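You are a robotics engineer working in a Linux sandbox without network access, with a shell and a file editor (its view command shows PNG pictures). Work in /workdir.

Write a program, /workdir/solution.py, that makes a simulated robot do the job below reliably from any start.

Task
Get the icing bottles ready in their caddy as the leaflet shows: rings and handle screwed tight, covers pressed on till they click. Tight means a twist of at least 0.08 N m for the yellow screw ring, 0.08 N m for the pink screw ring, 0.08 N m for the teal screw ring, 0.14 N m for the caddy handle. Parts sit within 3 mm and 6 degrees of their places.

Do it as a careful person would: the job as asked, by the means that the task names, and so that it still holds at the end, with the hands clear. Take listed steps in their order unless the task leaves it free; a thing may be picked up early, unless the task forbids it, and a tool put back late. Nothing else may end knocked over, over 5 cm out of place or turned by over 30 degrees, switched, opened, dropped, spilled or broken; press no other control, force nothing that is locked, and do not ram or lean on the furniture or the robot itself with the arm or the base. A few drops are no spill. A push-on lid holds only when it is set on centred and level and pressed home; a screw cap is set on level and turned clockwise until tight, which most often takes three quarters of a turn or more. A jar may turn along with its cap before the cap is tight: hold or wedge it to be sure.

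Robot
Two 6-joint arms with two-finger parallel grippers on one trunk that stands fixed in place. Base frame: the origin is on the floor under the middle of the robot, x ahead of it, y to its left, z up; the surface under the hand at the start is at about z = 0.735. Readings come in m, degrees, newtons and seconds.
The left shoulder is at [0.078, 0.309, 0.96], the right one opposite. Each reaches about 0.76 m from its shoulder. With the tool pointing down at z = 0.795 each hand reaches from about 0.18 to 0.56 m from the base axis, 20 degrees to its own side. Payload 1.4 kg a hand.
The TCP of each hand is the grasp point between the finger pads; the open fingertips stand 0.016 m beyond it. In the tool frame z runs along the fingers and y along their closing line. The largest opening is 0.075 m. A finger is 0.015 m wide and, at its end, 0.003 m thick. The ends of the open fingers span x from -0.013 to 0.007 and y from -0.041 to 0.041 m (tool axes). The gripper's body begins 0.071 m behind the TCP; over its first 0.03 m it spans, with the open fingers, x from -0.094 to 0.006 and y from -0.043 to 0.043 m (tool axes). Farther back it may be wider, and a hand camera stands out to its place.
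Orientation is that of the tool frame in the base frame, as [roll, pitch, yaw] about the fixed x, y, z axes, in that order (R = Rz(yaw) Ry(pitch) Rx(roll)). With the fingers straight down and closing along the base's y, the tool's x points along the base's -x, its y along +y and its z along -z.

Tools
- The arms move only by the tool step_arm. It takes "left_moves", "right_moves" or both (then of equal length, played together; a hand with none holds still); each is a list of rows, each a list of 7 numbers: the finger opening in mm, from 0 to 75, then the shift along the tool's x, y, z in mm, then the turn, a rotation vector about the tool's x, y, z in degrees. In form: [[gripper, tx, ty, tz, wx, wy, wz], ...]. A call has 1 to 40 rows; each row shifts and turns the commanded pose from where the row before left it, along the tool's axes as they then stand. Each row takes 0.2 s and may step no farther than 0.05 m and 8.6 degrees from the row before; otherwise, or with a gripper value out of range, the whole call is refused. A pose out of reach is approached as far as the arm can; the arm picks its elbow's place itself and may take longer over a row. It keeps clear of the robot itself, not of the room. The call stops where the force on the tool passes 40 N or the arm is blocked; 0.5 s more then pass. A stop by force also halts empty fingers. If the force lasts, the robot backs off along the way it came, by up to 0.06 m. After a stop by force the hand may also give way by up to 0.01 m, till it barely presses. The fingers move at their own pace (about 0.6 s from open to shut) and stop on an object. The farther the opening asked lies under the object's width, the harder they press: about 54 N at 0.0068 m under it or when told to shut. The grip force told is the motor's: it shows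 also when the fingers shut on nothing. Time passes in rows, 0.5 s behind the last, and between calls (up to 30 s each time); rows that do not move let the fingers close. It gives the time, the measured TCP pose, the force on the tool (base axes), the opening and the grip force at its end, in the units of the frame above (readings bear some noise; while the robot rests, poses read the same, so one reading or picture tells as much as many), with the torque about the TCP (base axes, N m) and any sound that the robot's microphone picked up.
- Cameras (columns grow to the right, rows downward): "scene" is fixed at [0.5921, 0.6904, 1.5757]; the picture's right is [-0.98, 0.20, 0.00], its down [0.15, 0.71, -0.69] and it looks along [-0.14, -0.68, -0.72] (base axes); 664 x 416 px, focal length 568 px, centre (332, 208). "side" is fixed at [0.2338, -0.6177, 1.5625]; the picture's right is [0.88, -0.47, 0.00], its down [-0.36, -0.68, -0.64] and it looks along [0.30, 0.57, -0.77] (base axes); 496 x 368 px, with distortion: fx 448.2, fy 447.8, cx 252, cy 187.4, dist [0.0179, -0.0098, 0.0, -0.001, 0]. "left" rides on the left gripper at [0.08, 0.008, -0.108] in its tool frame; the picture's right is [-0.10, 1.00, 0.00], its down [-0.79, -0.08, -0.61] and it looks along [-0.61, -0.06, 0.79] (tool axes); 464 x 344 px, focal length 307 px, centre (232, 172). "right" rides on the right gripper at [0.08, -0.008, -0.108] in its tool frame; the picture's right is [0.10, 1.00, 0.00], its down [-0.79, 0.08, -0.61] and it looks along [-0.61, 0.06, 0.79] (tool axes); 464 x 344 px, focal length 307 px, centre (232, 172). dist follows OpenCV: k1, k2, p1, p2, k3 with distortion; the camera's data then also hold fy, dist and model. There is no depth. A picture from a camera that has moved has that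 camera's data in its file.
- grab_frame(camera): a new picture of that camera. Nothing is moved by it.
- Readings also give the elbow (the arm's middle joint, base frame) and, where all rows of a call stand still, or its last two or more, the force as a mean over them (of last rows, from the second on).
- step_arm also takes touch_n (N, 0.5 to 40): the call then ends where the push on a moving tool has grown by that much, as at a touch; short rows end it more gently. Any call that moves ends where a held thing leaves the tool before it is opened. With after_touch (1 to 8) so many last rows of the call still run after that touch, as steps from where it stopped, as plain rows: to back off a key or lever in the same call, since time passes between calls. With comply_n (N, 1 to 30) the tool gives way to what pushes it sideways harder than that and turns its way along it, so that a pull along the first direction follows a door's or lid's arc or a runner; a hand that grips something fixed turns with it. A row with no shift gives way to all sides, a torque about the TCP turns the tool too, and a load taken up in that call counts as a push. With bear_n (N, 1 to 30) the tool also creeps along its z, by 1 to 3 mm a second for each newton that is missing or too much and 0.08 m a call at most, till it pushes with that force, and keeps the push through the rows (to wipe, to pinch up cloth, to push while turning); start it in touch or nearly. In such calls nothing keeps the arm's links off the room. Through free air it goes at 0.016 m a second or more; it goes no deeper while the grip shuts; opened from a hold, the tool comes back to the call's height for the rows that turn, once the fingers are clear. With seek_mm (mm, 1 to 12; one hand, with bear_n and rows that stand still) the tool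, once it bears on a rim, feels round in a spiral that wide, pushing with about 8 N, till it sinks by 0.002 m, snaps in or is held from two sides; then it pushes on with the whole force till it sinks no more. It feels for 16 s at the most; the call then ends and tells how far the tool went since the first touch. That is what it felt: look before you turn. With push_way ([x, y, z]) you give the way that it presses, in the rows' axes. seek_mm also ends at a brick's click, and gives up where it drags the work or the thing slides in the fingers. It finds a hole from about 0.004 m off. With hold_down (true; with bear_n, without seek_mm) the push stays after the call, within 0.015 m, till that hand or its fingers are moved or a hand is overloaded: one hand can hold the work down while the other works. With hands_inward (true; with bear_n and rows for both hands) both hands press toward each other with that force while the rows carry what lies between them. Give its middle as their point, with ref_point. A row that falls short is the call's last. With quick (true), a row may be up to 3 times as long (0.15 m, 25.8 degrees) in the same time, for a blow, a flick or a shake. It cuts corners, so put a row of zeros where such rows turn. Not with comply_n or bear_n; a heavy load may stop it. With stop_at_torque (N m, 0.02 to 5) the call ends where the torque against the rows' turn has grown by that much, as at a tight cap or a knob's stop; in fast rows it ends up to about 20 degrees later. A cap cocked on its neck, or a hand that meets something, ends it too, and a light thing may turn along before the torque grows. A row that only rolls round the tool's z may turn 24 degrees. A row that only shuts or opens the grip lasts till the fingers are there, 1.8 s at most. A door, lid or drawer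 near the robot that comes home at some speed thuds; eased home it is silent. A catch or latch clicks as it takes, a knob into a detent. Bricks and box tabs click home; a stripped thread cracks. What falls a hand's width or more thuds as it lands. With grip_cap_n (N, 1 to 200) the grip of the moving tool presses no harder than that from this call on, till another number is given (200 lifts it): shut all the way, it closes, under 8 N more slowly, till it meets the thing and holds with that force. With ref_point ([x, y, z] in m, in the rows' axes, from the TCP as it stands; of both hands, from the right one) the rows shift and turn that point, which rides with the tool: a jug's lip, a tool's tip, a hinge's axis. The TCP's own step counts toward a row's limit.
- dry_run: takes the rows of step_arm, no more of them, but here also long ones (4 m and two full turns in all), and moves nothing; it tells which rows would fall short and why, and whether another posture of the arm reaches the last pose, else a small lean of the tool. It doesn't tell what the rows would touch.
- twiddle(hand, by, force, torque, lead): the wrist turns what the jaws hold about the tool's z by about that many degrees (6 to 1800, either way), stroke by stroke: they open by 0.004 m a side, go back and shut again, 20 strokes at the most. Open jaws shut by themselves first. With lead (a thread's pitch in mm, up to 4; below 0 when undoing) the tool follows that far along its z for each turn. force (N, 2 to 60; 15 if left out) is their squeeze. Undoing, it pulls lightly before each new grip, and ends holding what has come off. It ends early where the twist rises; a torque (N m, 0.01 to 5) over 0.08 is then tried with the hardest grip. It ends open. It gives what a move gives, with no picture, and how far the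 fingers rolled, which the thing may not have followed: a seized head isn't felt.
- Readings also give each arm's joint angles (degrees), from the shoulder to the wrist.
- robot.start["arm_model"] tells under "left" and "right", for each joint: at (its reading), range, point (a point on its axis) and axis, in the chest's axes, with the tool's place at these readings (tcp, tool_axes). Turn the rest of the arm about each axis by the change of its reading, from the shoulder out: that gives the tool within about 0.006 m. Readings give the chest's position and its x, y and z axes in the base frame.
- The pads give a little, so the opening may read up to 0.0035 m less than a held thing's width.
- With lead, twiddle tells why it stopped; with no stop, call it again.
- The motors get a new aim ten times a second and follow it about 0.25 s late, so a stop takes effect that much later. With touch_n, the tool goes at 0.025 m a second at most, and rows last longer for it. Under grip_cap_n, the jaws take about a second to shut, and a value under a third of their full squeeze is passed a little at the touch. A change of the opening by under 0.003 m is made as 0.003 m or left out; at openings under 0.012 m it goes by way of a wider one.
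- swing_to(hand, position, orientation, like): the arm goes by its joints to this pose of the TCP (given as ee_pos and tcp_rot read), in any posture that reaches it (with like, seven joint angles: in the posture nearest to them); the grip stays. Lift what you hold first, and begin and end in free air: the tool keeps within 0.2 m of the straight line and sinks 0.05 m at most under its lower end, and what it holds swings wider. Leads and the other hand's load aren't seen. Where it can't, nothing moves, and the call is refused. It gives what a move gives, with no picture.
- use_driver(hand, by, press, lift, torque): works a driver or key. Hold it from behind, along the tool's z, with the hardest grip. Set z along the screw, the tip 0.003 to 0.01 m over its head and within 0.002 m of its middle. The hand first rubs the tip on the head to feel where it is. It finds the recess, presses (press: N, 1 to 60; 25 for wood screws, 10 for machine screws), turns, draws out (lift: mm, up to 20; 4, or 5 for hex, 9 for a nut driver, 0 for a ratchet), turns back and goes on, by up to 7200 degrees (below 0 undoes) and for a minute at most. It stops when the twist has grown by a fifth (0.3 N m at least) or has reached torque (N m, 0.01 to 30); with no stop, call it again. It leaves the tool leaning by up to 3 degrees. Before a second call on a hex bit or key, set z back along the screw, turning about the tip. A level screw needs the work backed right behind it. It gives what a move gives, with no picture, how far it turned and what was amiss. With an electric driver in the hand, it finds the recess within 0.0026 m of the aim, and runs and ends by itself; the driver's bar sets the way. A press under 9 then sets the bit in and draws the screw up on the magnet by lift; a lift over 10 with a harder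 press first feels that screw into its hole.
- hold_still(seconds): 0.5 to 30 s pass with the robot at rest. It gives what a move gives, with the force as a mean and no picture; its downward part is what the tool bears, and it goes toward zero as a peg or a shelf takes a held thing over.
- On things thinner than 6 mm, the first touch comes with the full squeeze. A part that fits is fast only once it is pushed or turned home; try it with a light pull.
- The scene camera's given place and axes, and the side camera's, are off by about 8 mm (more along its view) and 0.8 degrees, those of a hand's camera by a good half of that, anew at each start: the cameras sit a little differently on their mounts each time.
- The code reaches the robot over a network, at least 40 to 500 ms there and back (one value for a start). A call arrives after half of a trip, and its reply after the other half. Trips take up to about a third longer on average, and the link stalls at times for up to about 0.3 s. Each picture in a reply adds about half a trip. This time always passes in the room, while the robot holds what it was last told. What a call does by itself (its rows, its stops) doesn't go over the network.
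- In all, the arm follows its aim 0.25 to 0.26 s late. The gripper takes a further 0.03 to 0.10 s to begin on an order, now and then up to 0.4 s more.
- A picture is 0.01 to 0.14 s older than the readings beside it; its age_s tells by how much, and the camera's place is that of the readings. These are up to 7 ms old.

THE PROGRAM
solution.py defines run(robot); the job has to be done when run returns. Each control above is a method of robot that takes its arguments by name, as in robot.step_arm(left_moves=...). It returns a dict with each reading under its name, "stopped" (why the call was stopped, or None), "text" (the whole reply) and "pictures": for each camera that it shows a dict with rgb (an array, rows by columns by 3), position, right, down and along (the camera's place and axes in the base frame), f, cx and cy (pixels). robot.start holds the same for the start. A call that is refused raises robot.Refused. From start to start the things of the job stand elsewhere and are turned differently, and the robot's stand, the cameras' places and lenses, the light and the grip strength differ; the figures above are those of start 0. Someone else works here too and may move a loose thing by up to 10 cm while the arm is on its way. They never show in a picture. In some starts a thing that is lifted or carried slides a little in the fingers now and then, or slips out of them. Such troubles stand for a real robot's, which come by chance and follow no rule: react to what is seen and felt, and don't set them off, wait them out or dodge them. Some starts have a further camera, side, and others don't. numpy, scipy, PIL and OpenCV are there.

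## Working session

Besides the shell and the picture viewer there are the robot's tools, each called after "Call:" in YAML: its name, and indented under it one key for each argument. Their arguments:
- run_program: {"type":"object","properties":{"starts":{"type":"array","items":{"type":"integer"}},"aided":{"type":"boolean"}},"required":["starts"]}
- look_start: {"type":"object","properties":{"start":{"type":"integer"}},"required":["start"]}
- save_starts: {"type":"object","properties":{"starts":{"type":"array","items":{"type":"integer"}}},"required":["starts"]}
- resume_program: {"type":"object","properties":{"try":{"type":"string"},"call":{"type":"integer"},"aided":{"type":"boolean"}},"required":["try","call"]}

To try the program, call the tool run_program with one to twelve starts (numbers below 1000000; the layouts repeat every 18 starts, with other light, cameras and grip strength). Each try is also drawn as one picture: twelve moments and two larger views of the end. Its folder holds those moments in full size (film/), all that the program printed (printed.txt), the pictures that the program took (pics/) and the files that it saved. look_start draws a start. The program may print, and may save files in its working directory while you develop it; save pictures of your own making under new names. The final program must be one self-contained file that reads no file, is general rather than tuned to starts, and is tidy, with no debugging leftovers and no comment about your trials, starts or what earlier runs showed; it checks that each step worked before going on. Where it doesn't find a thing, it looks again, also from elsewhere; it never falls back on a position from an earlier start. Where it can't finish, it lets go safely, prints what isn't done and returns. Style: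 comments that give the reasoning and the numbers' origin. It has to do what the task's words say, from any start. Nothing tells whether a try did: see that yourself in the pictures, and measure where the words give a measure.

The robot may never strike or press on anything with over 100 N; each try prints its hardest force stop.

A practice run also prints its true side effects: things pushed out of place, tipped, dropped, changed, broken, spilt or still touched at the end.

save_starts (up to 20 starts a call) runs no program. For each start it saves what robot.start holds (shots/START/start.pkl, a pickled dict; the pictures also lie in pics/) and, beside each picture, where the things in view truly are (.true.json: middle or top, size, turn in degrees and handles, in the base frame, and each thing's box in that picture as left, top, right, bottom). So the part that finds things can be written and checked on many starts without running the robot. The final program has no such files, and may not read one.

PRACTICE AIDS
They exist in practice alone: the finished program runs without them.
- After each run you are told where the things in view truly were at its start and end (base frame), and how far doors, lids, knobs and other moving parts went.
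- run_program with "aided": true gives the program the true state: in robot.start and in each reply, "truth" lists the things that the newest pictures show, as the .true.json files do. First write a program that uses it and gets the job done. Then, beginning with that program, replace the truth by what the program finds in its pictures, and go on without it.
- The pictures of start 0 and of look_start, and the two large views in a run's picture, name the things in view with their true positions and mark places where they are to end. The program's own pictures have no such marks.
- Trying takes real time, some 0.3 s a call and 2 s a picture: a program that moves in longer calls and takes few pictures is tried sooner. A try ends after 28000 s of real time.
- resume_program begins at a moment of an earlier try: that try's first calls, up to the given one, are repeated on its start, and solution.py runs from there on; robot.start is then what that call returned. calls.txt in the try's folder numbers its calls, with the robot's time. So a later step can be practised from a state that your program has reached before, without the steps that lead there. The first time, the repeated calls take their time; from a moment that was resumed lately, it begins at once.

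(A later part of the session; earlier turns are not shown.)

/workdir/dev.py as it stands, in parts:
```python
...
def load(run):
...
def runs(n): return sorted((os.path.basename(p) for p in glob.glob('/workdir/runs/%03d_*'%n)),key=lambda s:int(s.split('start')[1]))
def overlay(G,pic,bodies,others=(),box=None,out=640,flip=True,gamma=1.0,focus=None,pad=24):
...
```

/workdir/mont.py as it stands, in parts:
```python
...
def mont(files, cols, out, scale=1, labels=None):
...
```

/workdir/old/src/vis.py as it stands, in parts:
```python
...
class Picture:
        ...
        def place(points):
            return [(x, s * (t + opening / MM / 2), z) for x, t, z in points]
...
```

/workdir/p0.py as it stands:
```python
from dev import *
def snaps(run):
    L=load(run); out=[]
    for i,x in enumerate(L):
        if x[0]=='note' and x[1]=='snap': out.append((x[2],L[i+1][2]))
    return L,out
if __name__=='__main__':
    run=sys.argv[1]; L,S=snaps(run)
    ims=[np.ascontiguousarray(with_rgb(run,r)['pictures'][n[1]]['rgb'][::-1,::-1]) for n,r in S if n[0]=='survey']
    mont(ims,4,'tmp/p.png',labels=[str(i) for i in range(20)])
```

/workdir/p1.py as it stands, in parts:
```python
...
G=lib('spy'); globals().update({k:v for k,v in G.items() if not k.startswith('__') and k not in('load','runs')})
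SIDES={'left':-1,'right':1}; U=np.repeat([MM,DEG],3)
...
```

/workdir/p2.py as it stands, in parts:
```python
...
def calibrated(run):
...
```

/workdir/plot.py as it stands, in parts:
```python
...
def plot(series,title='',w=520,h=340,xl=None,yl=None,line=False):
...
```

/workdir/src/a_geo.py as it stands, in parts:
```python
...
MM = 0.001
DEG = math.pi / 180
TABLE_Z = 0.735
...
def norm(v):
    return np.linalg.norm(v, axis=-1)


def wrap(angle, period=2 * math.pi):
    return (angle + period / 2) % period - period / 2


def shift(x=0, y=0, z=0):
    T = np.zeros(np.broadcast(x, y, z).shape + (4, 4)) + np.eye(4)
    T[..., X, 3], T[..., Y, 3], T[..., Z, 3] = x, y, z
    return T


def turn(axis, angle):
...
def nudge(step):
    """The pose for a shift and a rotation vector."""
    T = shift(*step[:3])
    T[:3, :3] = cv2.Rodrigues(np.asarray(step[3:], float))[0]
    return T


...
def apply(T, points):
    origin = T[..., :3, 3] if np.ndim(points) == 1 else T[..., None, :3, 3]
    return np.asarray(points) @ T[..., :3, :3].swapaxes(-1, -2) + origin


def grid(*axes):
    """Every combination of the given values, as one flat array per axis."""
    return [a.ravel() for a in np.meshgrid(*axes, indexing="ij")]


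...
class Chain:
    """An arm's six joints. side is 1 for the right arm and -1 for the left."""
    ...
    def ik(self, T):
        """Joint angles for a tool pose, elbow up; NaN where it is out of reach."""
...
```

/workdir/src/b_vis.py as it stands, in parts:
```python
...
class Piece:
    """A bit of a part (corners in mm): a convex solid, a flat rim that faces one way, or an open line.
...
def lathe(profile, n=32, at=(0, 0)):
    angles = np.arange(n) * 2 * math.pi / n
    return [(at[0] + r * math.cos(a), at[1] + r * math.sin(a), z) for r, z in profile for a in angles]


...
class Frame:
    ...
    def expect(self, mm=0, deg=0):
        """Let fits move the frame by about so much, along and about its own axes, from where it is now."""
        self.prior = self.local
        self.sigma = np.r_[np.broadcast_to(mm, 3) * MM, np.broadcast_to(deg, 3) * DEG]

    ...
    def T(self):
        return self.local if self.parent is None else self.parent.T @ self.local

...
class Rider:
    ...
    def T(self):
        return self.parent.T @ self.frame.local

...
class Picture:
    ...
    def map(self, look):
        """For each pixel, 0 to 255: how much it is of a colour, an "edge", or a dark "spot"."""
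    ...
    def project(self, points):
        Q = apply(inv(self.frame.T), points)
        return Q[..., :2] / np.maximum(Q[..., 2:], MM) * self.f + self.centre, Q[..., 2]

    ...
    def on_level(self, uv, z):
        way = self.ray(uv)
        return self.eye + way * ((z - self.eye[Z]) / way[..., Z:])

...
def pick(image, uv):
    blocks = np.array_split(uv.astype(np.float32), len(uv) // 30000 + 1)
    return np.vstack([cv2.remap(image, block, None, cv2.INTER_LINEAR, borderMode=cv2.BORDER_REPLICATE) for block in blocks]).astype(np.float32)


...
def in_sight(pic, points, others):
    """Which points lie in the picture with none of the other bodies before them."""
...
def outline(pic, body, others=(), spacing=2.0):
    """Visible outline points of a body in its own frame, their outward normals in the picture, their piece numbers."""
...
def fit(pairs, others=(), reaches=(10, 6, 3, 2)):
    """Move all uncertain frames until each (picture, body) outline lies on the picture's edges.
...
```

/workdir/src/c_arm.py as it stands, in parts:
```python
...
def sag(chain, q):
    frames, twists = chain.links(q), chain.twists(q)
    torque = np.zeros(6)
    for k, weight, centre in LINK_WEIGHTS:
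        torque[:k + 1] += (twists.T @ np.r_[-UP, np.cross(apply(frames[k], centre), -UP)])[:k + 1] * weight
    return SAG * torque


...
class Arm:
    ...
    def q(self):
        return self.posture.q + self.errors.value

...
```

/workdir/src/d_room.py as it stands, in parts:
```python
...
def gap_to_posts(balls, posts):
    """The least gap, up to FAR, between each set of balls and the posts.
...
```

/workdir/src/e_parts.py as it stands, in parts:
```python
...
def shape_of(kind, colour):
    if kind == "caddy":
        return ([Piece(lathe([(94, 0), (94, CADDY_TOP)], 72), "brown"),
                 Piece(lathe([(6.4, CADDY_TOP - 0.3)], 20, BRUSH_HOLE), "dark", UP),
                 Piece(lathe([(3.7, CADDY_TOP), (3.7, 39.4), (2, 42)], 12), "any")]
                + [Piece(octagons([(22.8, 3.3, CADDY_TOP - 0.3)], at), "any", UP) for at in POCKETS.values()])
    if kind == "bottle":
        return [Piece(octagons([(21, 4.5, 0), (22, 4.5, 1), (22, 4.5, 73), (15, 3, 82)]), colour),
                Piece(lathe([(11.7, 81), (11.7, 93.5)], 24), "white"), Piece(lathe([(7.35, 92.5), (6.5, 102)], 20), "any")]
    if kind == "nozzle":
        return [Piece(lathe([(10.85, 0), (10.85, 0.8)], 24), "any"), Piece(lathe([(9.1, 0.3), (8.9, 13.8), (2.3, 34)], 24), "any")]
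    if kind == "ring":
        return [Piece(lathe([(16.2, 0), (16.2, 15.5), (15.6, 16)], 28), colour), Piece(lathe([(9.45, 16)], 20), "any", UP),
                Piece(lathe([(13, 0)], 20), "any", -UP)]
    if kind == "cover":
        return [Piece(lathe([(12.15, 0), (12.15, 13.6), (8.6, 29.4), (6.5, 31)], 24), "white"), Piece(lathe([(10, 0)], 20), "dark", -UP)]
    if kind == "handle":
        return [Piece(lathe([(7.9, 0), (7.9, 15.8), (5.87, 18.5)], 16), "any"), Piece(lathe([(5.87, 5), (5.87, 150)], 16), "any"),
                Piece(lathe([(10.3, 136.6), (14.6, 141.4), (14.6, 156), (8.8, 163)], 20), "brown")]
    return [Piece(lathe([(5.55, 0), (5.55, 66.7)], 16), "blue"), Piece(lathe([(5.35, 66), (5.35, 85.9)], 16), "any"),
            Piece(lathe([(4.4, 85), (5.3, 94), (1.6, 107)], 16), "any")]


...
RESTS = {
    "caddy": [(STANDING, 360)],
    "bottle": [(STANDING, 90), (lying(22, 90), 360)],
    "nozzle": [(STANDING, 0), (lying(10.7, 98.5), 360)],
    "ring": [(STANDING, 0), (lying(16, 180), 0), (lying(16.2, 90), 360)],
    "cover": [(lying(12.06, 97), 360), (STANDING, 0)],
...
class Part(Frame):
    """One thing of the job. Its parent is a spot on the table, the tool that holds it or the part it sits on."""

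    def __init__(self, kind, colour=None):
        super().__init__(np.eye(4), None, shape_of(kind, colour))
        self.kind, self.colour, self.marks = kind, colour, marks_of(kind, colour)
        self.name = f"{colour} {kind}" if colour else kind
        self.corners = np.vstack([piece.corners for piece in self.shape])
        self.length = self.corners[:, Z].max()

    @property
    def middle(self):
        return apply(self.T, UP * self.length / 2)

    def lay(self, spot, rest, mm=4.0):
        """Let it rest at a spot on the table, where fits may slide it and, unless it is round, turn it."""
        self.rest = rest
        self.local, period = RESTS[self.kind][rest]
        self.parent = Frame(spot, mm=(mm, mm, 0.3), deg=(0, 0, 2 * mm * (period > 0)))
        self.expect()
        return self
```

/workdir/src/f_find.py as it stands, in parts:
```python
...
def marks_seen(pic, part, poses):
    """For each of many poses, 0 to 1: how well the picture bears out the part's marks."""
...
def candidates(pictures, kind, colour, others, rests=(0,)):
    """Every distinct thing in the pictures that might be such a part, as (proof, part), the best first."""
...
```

```bash
cd /workdir; cat > p8.py <<'E'
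from p2 import *
KINDS=[('caddy',None)]+[('bottle',c) for c in POCKETS]+[('brush',None),('handle',None)]+[('ring',c) for c in POCKETS]+[('cover',None),('nozzle',None)]
ims=[];lab=[]
for run in ['006_start%d'%s for s in (6,11,14,16,9,17)]:
    L,out,parts,info=calibrated(run); pics=[p for h in out for p in out[h][3] if p.tag=='survey']
    for p in pics: p.tool.expect()
    known=[]
    for kind,c in KINDS:
        C=candidates(pics,kind,c,known); T=[q for q in parts if q.kind==kind and q.colour==c]; k=0
        for s,p in C:
            d=min(norm(p.middle[:2]-q.centre[:2]) for q in T)/MM
            if d<8: known.append(p)
            if (d>=8 and s>0.3 and k<1) or (d<8 and s<0.36):
                k+=d>=8; v=max(pics,key=lambda v:marks_seen(v,p,p.T[None])[0]*in_sight(v,p.middle[None],v.hiders)[0])
                ims.append(overlay(G,v,[p],out=185,box='auto',pad=36)); lab.append('%s %s %s %.2f'%(run[9:],p.name[:10],'OK' if d<8 else 'bad',s))
mont(ims[:50],10,'tmp/p.png',labels=lab)
E
python3 p8.py
```

```text
(no output)
```

View /workdir/tmp/p.png

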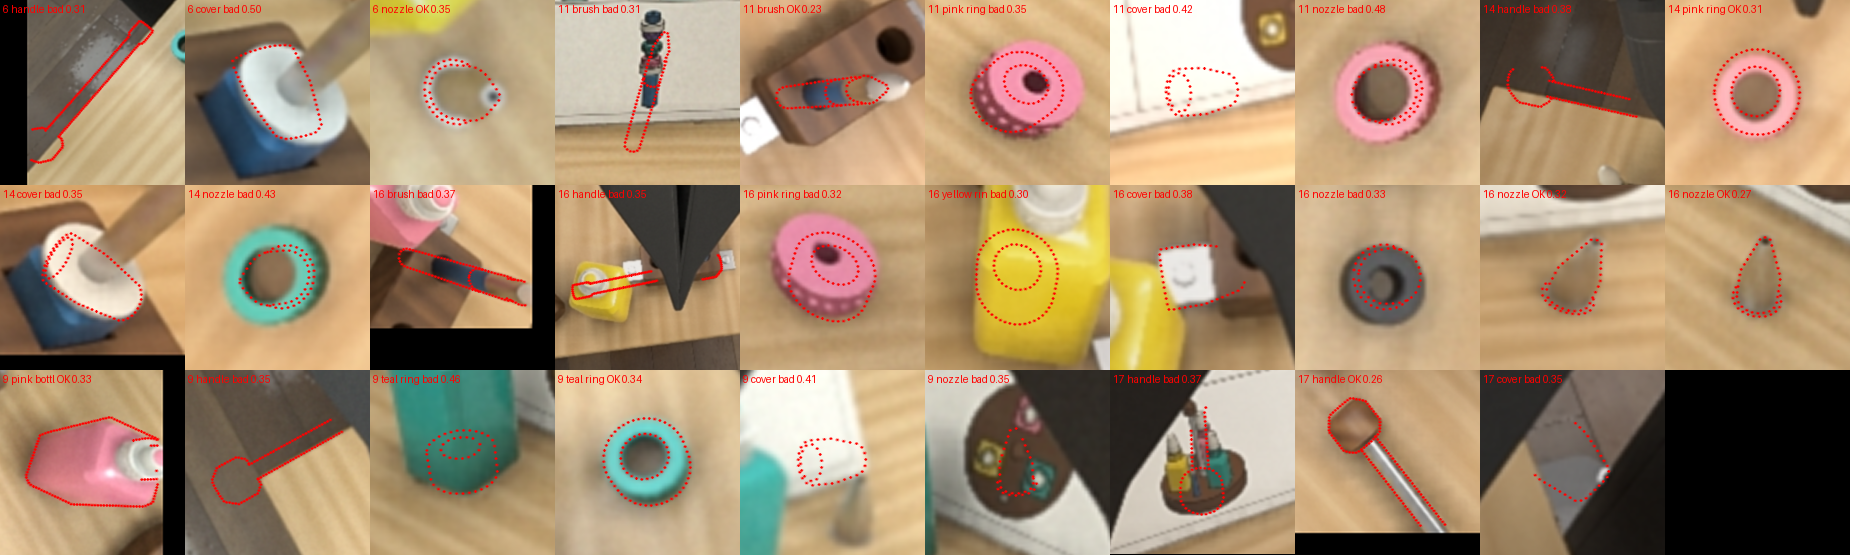

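```bash
cd /workdir; cat > src/f_find.py <<'E'
# ---------------------------------------------------------------- finding parts in pictures

WORK_AREA = np.array([(0.12, -0.62), (0.86, 0.62)])


def shows(pic, look, uv):
    return pick(pic.map(look), uv) / 255 * ((uv > 0) & (uv < pic.size - 1)).all(-1)


def marks_seen(pic, part, poses):
    """For each of many poses, 0 to 1: how well the picture bears out the part's marks."""
    return np.mean([shows(pic, look, pic.project(apply(poses, points))[0]).mean(1) for look, points in part.marks], 0)


def patches(pic, part, rest):
    """Places on the table where a patch in the picture has the colour and about the size of the part."""
    look, points = part.marks[0]
    points = apply(RESTS[part.kind][rest][0], points)
    size = norm(points[:, None] - points).max()
    mask = cv2.morphologyEx((pic.map(look) > 128).astype(np.uint8), cv2.MORPH_CLOSE, np.ones((3, 3)))
    _, _, stats, centres = cv2.connectedComponentsWithStats(mask)
    places = pic.on_level(centres, TABLE_Z + points[:, Z].mean())
    depth = pic.project(places)[1]
    span = stats[:, 2:4].max(1) * depth / pic.f / size
    good = ((stats[:, 4] >= 5) & (depth < 0.65) & (span > 0.35) & (span < 2.2)
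            & (places[:, :2] > WORK_AREA[0]).all(1) & (places[:, :2] < WORK_AREA[1]).all(1))
    return places[good][in_sight(pic, places[good], pic.hiders)]


def guesses(pictures, part, rest, place):
    """The few spots near a place where the part's marks fit best, each turned in a clearly different way."""
    local, period = RESTS[part.kind][rest]
    points = apply(local, part.marks[0][1])
    centre = points.mean(0)
    far = max(norm((apply(local, marks) - centre)[:, :2]).max() for _, marks in part.marks)
    steps = np.linspace(-1, 1, 11) * (0.006 + 0.15 * norm(points - centre).max())
    x, y, yaw = grid(place[X] + steps, place[Y] + steps, np.arange(0, period * DEG + 1e-6, min(15 * DEG, 0.005 / far)))
    spots = shift(x, y, TABLE_Z) @ turn(Z, yaw) @ shift(*-centre[:2])
    score = np.mean([marks_seen(pic, part, spots @ local) for pic in pictures], 0)
    enough, period = max(0.35, score.max() - 0.12), max(period, 1) * DEG
    for _ in range(4):
        best = score.argmax()
        if score[best] >= enough:
            yield spots[best]
        score = score * (np.abs(wrap(yaw - yaw[best], period)) > period / 9)


def proof(pic, part, support, others):
    """0 to 1: how well a picture agrees with the part's outline and colours, and shows the table round it."""
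    P, N, _ = outline(pic, part, others)
    if len(P) < 16:
        return 0.0
    uv, depth = pic.project(apply(part.T, P))
    beyond = uv + N * np.maximum(4, 4 * MM * pic.f / depth)[:, None]
    bare = in_sight(pic, pic.on_level(beyond, TABLE_Z), [part] + list(others) + pic.hiders)
    ground = shows(pic, "table", beyond[None])[0] + (part.kind == "brush") * shows(pic, "brown", beyond[None])[0]
    around = (ground[bare].sum() + 1) / (bare.sum() + 2)
    whole = min(1, len(P) / len(outline(Unhidden(pic), part)[0]) + 0.3)
    return (support.mean() * marks_seen(pic, part, part.T[None])[0]) ** 0.5 * around * whole


def candidates(pictures, kind, colour, others, rests=(0,)):
    """Every distinct thing in the pictures that might be such a part, as (proof, part), the best first."""
    found, probe = [], Part(kind, colour)
    for rest in rests:
        seen = [(pic, place) for pic in pictures for place in patches(pic, probe, rest)
                if not any(covers(other, place) for other in others)]
        seen.sort(key=lambda entry: norm(entry[0].eye - entry[1]))
        while seen:
            same = [norm(place - seen[0][1]) < 0.012 + 0.1 * probe.width for _, place in seen]
            group = [entry for entry, near in zip(seen, same) if near][:3]
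            seen = [entry for entry, near in zip(seen, same) if not near]
            for spot in guesses([pic for pic, _ in group], probe, rest, np.mean([place for _, place in group], 0)):
                part = Part(kind, colour).lay(spot, rest)
                fit([(pic, part) for pic, _ in group], others, (6, 3))
                views = [pic for pic in pictures if in_sight(pic, apply(part.T, part.marks[0][1]), pic.hiders).mean() > 0.5]
                pairs = [(pic, part) for pic in sorted(views, key=lambda pic: norm(pic.eye - part.middle))[:4]]
                proofs = [proof(pic, part, support, others) for (pic, _), support in zip(pairs, fit(pairs, others, (3,)))]
                found.append((np.mean(sorted(proofs)[-2:] or 0), part))
    distinct = []
    for score, part in sorted(found, key=lambda entry: -entry[0]):
        if all(norm(part.middle - old.middle) > 0.018 for _, old in distinct):
            distinct.append((score, part))
    return distinct


def covers(part, place):
    """Whether a place lies within the part's footprint."""
    post = part.post
    return gap_to_posts(np.array([[place[X], place[Y], TABLE_Z, 0]]), [post]) < 0
E
python3 - <<'E'
s=open('/workdir/src/f_find.py').read()
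s=s.replace("    whole = min(1, len(P) / len(outline(Unhidden(pic), part)[0]) + 0.3)\n","").replace(" * around * whole"," * around")
open('/workdir/src/f_find.py','w').write(s)
s=open('/workdir/src/e_parts.py').read()
s=s.replace("        self.length = self.corners[:, Z].max()\n","        self.length, self.width = self.corners[:, Z].max(), 2 * norm(self.corners[:, :2]).max()\n")
s=s.replace('''    def lay(self''','''    @property
    def post(self):
        """The room it takes, as a post for gap_to_posts."""
        foot, head = apply(self.T, np.array([(0, 0, 0), (0, 0, self.length)]))
        inset = (head - foot) * min(0.5, self.width / self.length / 4)
        return (*(foot + inset)[:2], *(head - inset)[:2], self.width / 2, apply(self.T, self.corners)[:, Z].max())

    def lay(self''')
s=s.replace('''    return [Piece(lathe([(5.55, 0), (5.55, 66.7)], 16), "blue"), ''','''    return [Piece(lathe([(5.55, 0), (5.55, 66.7)], 16), "blue"), ''')
s=s.replace('''        self.expect()
        return self
''','''        # The brush's stand hides its lowest 31 mm.
        self.shape = shape_of(self.kind, self.colour) + [Piece(lathe([(18, -5), (18, 31)], 8), None)] * (self.kind == "brush" and rest == 0)
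        self.expect()
        return self
''')
open('/workdir/src/e_parts.py','w').write(s)
s=open('/workdir/p7.py').read()
s=s.replace(" if p.tag=='survey'","")
open('/workdir/p7.py','w').write(s)
E
python3 p7.py 0 > tmp/o0 2>&1 & python3 p7.py 1 > tmp/o1 2>&1; wait; cat tmp/o0 tmp/o1
```

```text
0 23s cad  0.70(0)|0.10  botp 0.48(1)|0.07  boty 0.38(1)|  bott 0.49(1)|0.03  bru  0.39(1)|0.01  han  0.47(1)|0.22  rinp 0.79(1)|0.25  riny 0.81(1)|0.07  rint 0.74(1)|0.06  cov  0.71(1) 0.66(0) MISS|0.41  noz  0.56(1) 0.55(1) 0.51(1)|0.28
4 27s cad  0.79(0)|0.07  botp 0.55(2)|  boty 0.52(0)|  bott 0.39(1)|  bru  0.36(1)|0.02  han  0.54(2)|0.22  rinp 0.65(1)|0.38  riny 0.78(2)|0.05  rint 0.62(1)|  cov  0.67(1) 0.64(1) 0.53(1)|0.29  noz  0.63(2) 0.51(1) 0.36(1)|0.36
6 21s cad  0.70(0)|0.11  botp 0.36(1)|  boty 0.42(1)|  bott 0.44(0)|  bru   MISS|0.08  han  0.44(3)|0.17  rinp 0.52(1)|0.32  riny 0.71(1)|0.01  rint 0.66(0)|0.05  cov  0.65(1) 0.60(2) 0.58(1)|0.31  noz  0.62(1) 0.51(0) 0.39(2)|0.26
11 21s cad  0.68(0)|0.11  botp 0.45(1)|  boty 0.53(1)|0.09  bott 0.41(1)|0.07  bru  0.32(2)|0.01  han  0.54(2)|0.19  rinp 0.53(1)|0.23  riny 0.80(0)|0.01  rint 0.81(1)|0.02  cov  0.63(1) 0.60(1) 0.51(1)|0.28  noz  0.62(1) 0.60(1) MISS|0.29
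14 23s cad  0.69(0)|0.06  botp 0.49(1)|  boty 0.47(1)|0.02  bott 0.04(6)|0.01  bru  0.35(1)|0.13  han  0.55(2)|0.19  rinp 0.43(2)|0.25  riny 0.66(1)|0.03  rint 0.60(1)|0.01  cov  0.58(1) 0.58(0) 0.57(1)|0.21  noz  0.55(1) 0.55(1) 0.45(1)|0.32
16 19s cad  0.74(0)|0.10  botp 0.34(1)|  boty 0.39(1)|0.05  bott 0.51(1)|  bru  0.28(3)|0.01  han  0.38(2)|0.19  rinp 0.50(1)|0.24  riny 0.71(1)|0.14  rint 0.80(1)|0.07  cov  0.64(3) 0.58(1) 0.51(2)|0.23  noz  0.55(1) 0.47(0) MISS|0.17
2 23s cad  0.71(0)|0.07  botp 0.30(1)|  boty 0.50(1)|  bott 0.58(0)|  bru  0.36(1)|0.01  han  0.41(2)|0.16  rinp 0.69(0)|0.25  riny 0.73(2)|0.12  rint 0.72(2)|0.01  cov  0.72(1) 0.66(0) 0.60(0)|0.36  noz  0.64(1) 0.61(0) 0.55(0)|0.25
5 24s cad  0.68(0)|0.15  botp 0.39(2)|  boty 0.43(1)|0.05  bott 0.48(1)|  bru  0.25(3)|0.01  han  0.53(2)|0.18  rinp 0.53(2)|0.30  riny 0.68(1)|0.04  rint 0.53(1)|0.07  cov  0.64(1) 0.58(1) 0.57(2)|0.30  noz  0.62(1) 0.51(0) 0.44(1)|0.22
9 22s cad  0.71(0)|0.12  botp 0.34(1)|  boty 0.49(2)|0.00  bott 0.33(0)|  bru  0.29(1)|0.01  han  0.45(2)|0.19  rinp 0.69(1)|0.16  riny 0.77(1)|0.07  rint 0.62(0)|0.01  cov  0.69(1) 0.66(1) 0.64(1)|0.34  noz  0.50(1) 0.48(2) 0.31(2)|0.26
12 27s cad  0.68(0)|0.14  botp 0.47(1)|  boty 0.35(0)|0.10  bott 0.35(1)|0.05  bru  0.34(1)|0.01  han  0.48(2)|0.16  rinp 0.68(0)|0.25  riny 0.67(1)|0.01  rint 0.75(1)|0.01  cov  0.64(1) 0.48(1) MISS|0.35  noz  0.65(0) 0.58(1) 0.40(1)|0.35
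15 18s cad  0.75(0)|0.13  botp 0.51(1)|0.05  boty 0.17(1)|0.05  bott 0.44(1)|  bru  0.31(0)|0.01  han  0.27(3)|0.17  rinp 0.65(1)|0.36  riny 0.68(1)|0.01  rint 0.60(2)|0.00  cov  0.69(1) 0.57(0) 0.54(1)|0.33  noz  0.52(1) 0.51(1) 0.46(0)|0.23
17 17s cad  0.66(0)|0.09  botp 0.52(1)|  boty 0.53(2)|  bott 0.45(2)|  bru  0.37(1)|0.00  han  0.45(2)|0.25  rinp 0.64(1)|0.45  riny 0.38(3)|0.01  rint 0.67(0)|0.01  cov  0.64(0) 0.58(1) 0.50(1)|0.40  noz  0.58(0) 0.57(0) 0.54(1)|0.16
```

```bash
cd /workdir; cat > a8.py <<'E'
from p1 import *
from plot import plot
def pose(r,h):
    T=shift(*r[h+'_ee_pos']); T[:3,:3]=Rotation.from_euler('xyz',r[h+'_tcp_rot'],degrees=True).as_matrix(); return T
R=[]
for k,run in enumerate(runs(6)):
    L=load(run)
    for h,side in SIDES.items():
        ch=Chain(side); C=None; last=None
        for x in L:
            if x[0]=='swing_to' and x[1]['hand']==h:
                C=shift(*x[1]['position']); C[:3,:3]=Rotation.from_euler('xyz',x[1]['orientation'],degrees=True).as_matrix()
            elif x[0]=='note' and x[1] in('down',) and x[2][0]==h: break
            elif x[0]=='step_arm' and h+'_moves' in x[1] and C is not None:
                cs=[C]
                for r in np.array(x[1][h+'_moves'])[:,1:]: C=C@nudge(np.r_[r[:3].round(1)*MM,r[3:].round(2)*DEG]); cs.append(C)
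                Q=ch.ik(np.array(cs)); q=ch.ik(pose(x[2],h))
                if len(Q)>6:
                    d=(Q[-1]-Q[-6])/DEG; d2=(Q[-1]-Q[-4])/DEG
                    SAG0=G['SAG']; G['SAG']=np.ones(6); tq=sag(ch,q); G['SAG']=SAG0
                    for j in range(6):
                        if abs(d[j])>1.2 and abs(d2[j])<1.0 and d[j]*d2[j]>0: R.append((2*k+(side>0),j,np.sign(d[j]),(Q[-1,j]-q[j])/DEG,tq[j],abs(d[j]),q[j]/DEG))
R=np.array(R); ims=[]
for j in range(6):
    r=R[R[:,1]==j]; x=r[:,4] if j in(1,2,3,4) else r[:,5]
    ims.append(plot([(x[r[:,0]%7==c],r[r[:,0]%7==c,3]) for c in range(7)],'joint %d lag vs torque'%j,w=480,h=330))
    A=np.column_stack([r[:,2],r[:,2]*np.abs(r[:,4]),r[:,2]*0+1,r[:,4]]); c=np.linalg.lstsq(A,r[:,3],rcond=1e-3)[0]; e=r[:,3]-A@c
    per=np.array([[np.mean((e*r[:,2])[r[:,0]==a]),np.mean(e[r[:,0]==a])] for a in np.unique(r[:,0])]); ix=np.searchsorted(np.unique(r[:,0]),r[:,0])
    print(j,len(r),c.round(3),'sd',e.std().round(2),'per-arm sd',per.std(0).round(2),'rest',(e-per[ix,0]*r[:,2]-per[ix,1]).std().round(2))
mont(ims,3,'tmp/p.png',labels=['']*6)
E
python3 a8.py
```

```text
0 298 [0.449 0.    0.001 0.   ] sd 0.14 per-arm sd [0.07 0.08] rest 0.1
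1 357 [ 0.508  0.128 -0.157 -0.014] sd 0.25 per-arm sd [0.08 0.14] rest 0.21
2 425 [-0.165  0.245  0.472 -0.119] sd 0.42 per-arm sd [0.1  0.19] rest 0.36
3 328 [ 1.134  0.292 -0.05   0.162] sd 0.31 per-arm sd [0.14 0.08] rest 0.26
4 294 [ 1.034  0.385 -0.012 -0.044] sd 0.17 per-arm sd [0.11 0.05] rest 0.13
5 429 [ 0.836  0.    -0.003 -0.   ] sd 0.17 per-arm sd [0.09 0.04] rest 0.14
```

View /workdir/tmp/p.png

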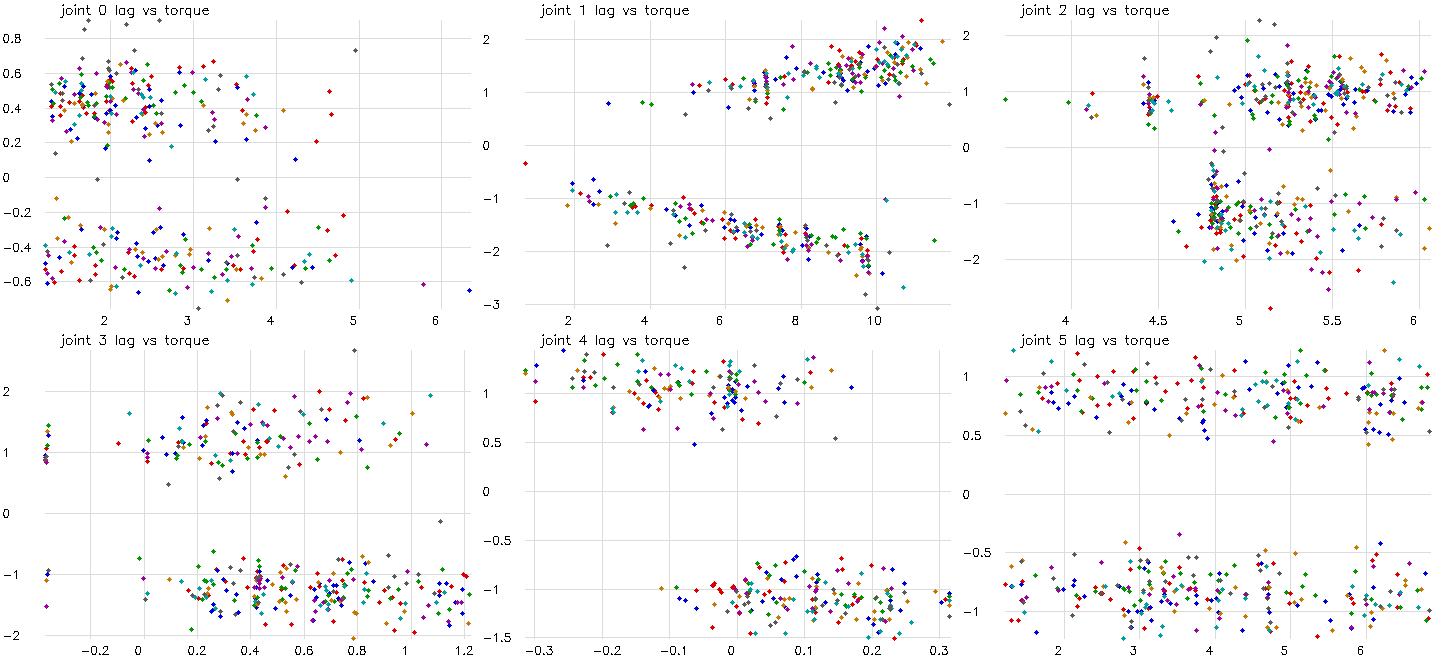

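```bash
cd /workdir && ls && wc -l src/*.py && cat mk.sh
```

```text
__pycache__
a1.py
a2.py
a3.py
a4.py
a5.py
a6.py
a7.py
a8.py
dev.py
fake.py
mk.sh
mont.py
old
p0.py
p1.py
p2.py
p3.py
p4.py
p5.py
p6.py
p7.py
p8.py
pics
plot.py
runs
shots
solution.py
src
start0
t1.py
tmp
truths.py
zoom.py
  148 src/a_geo.py
  345 src/b_vis.py
  202 src/c_arm.py
   74 src/d_room.py
   95 src/e_parts.py
   85 src/exp3.py
   18 src/exp4.py
   89 src/f_find.py
   18 src/spy.py
 1074 total
#!/bin/sh
# mk.sh [dev files...]: builds solution.py
cd /workdir; cat src/[a-z]_*.py > solution.py; for f in "$@"; do cat src/$f.py >> solution.py; done; python3 -m py_compile solution.py && wc -l solution.py
```

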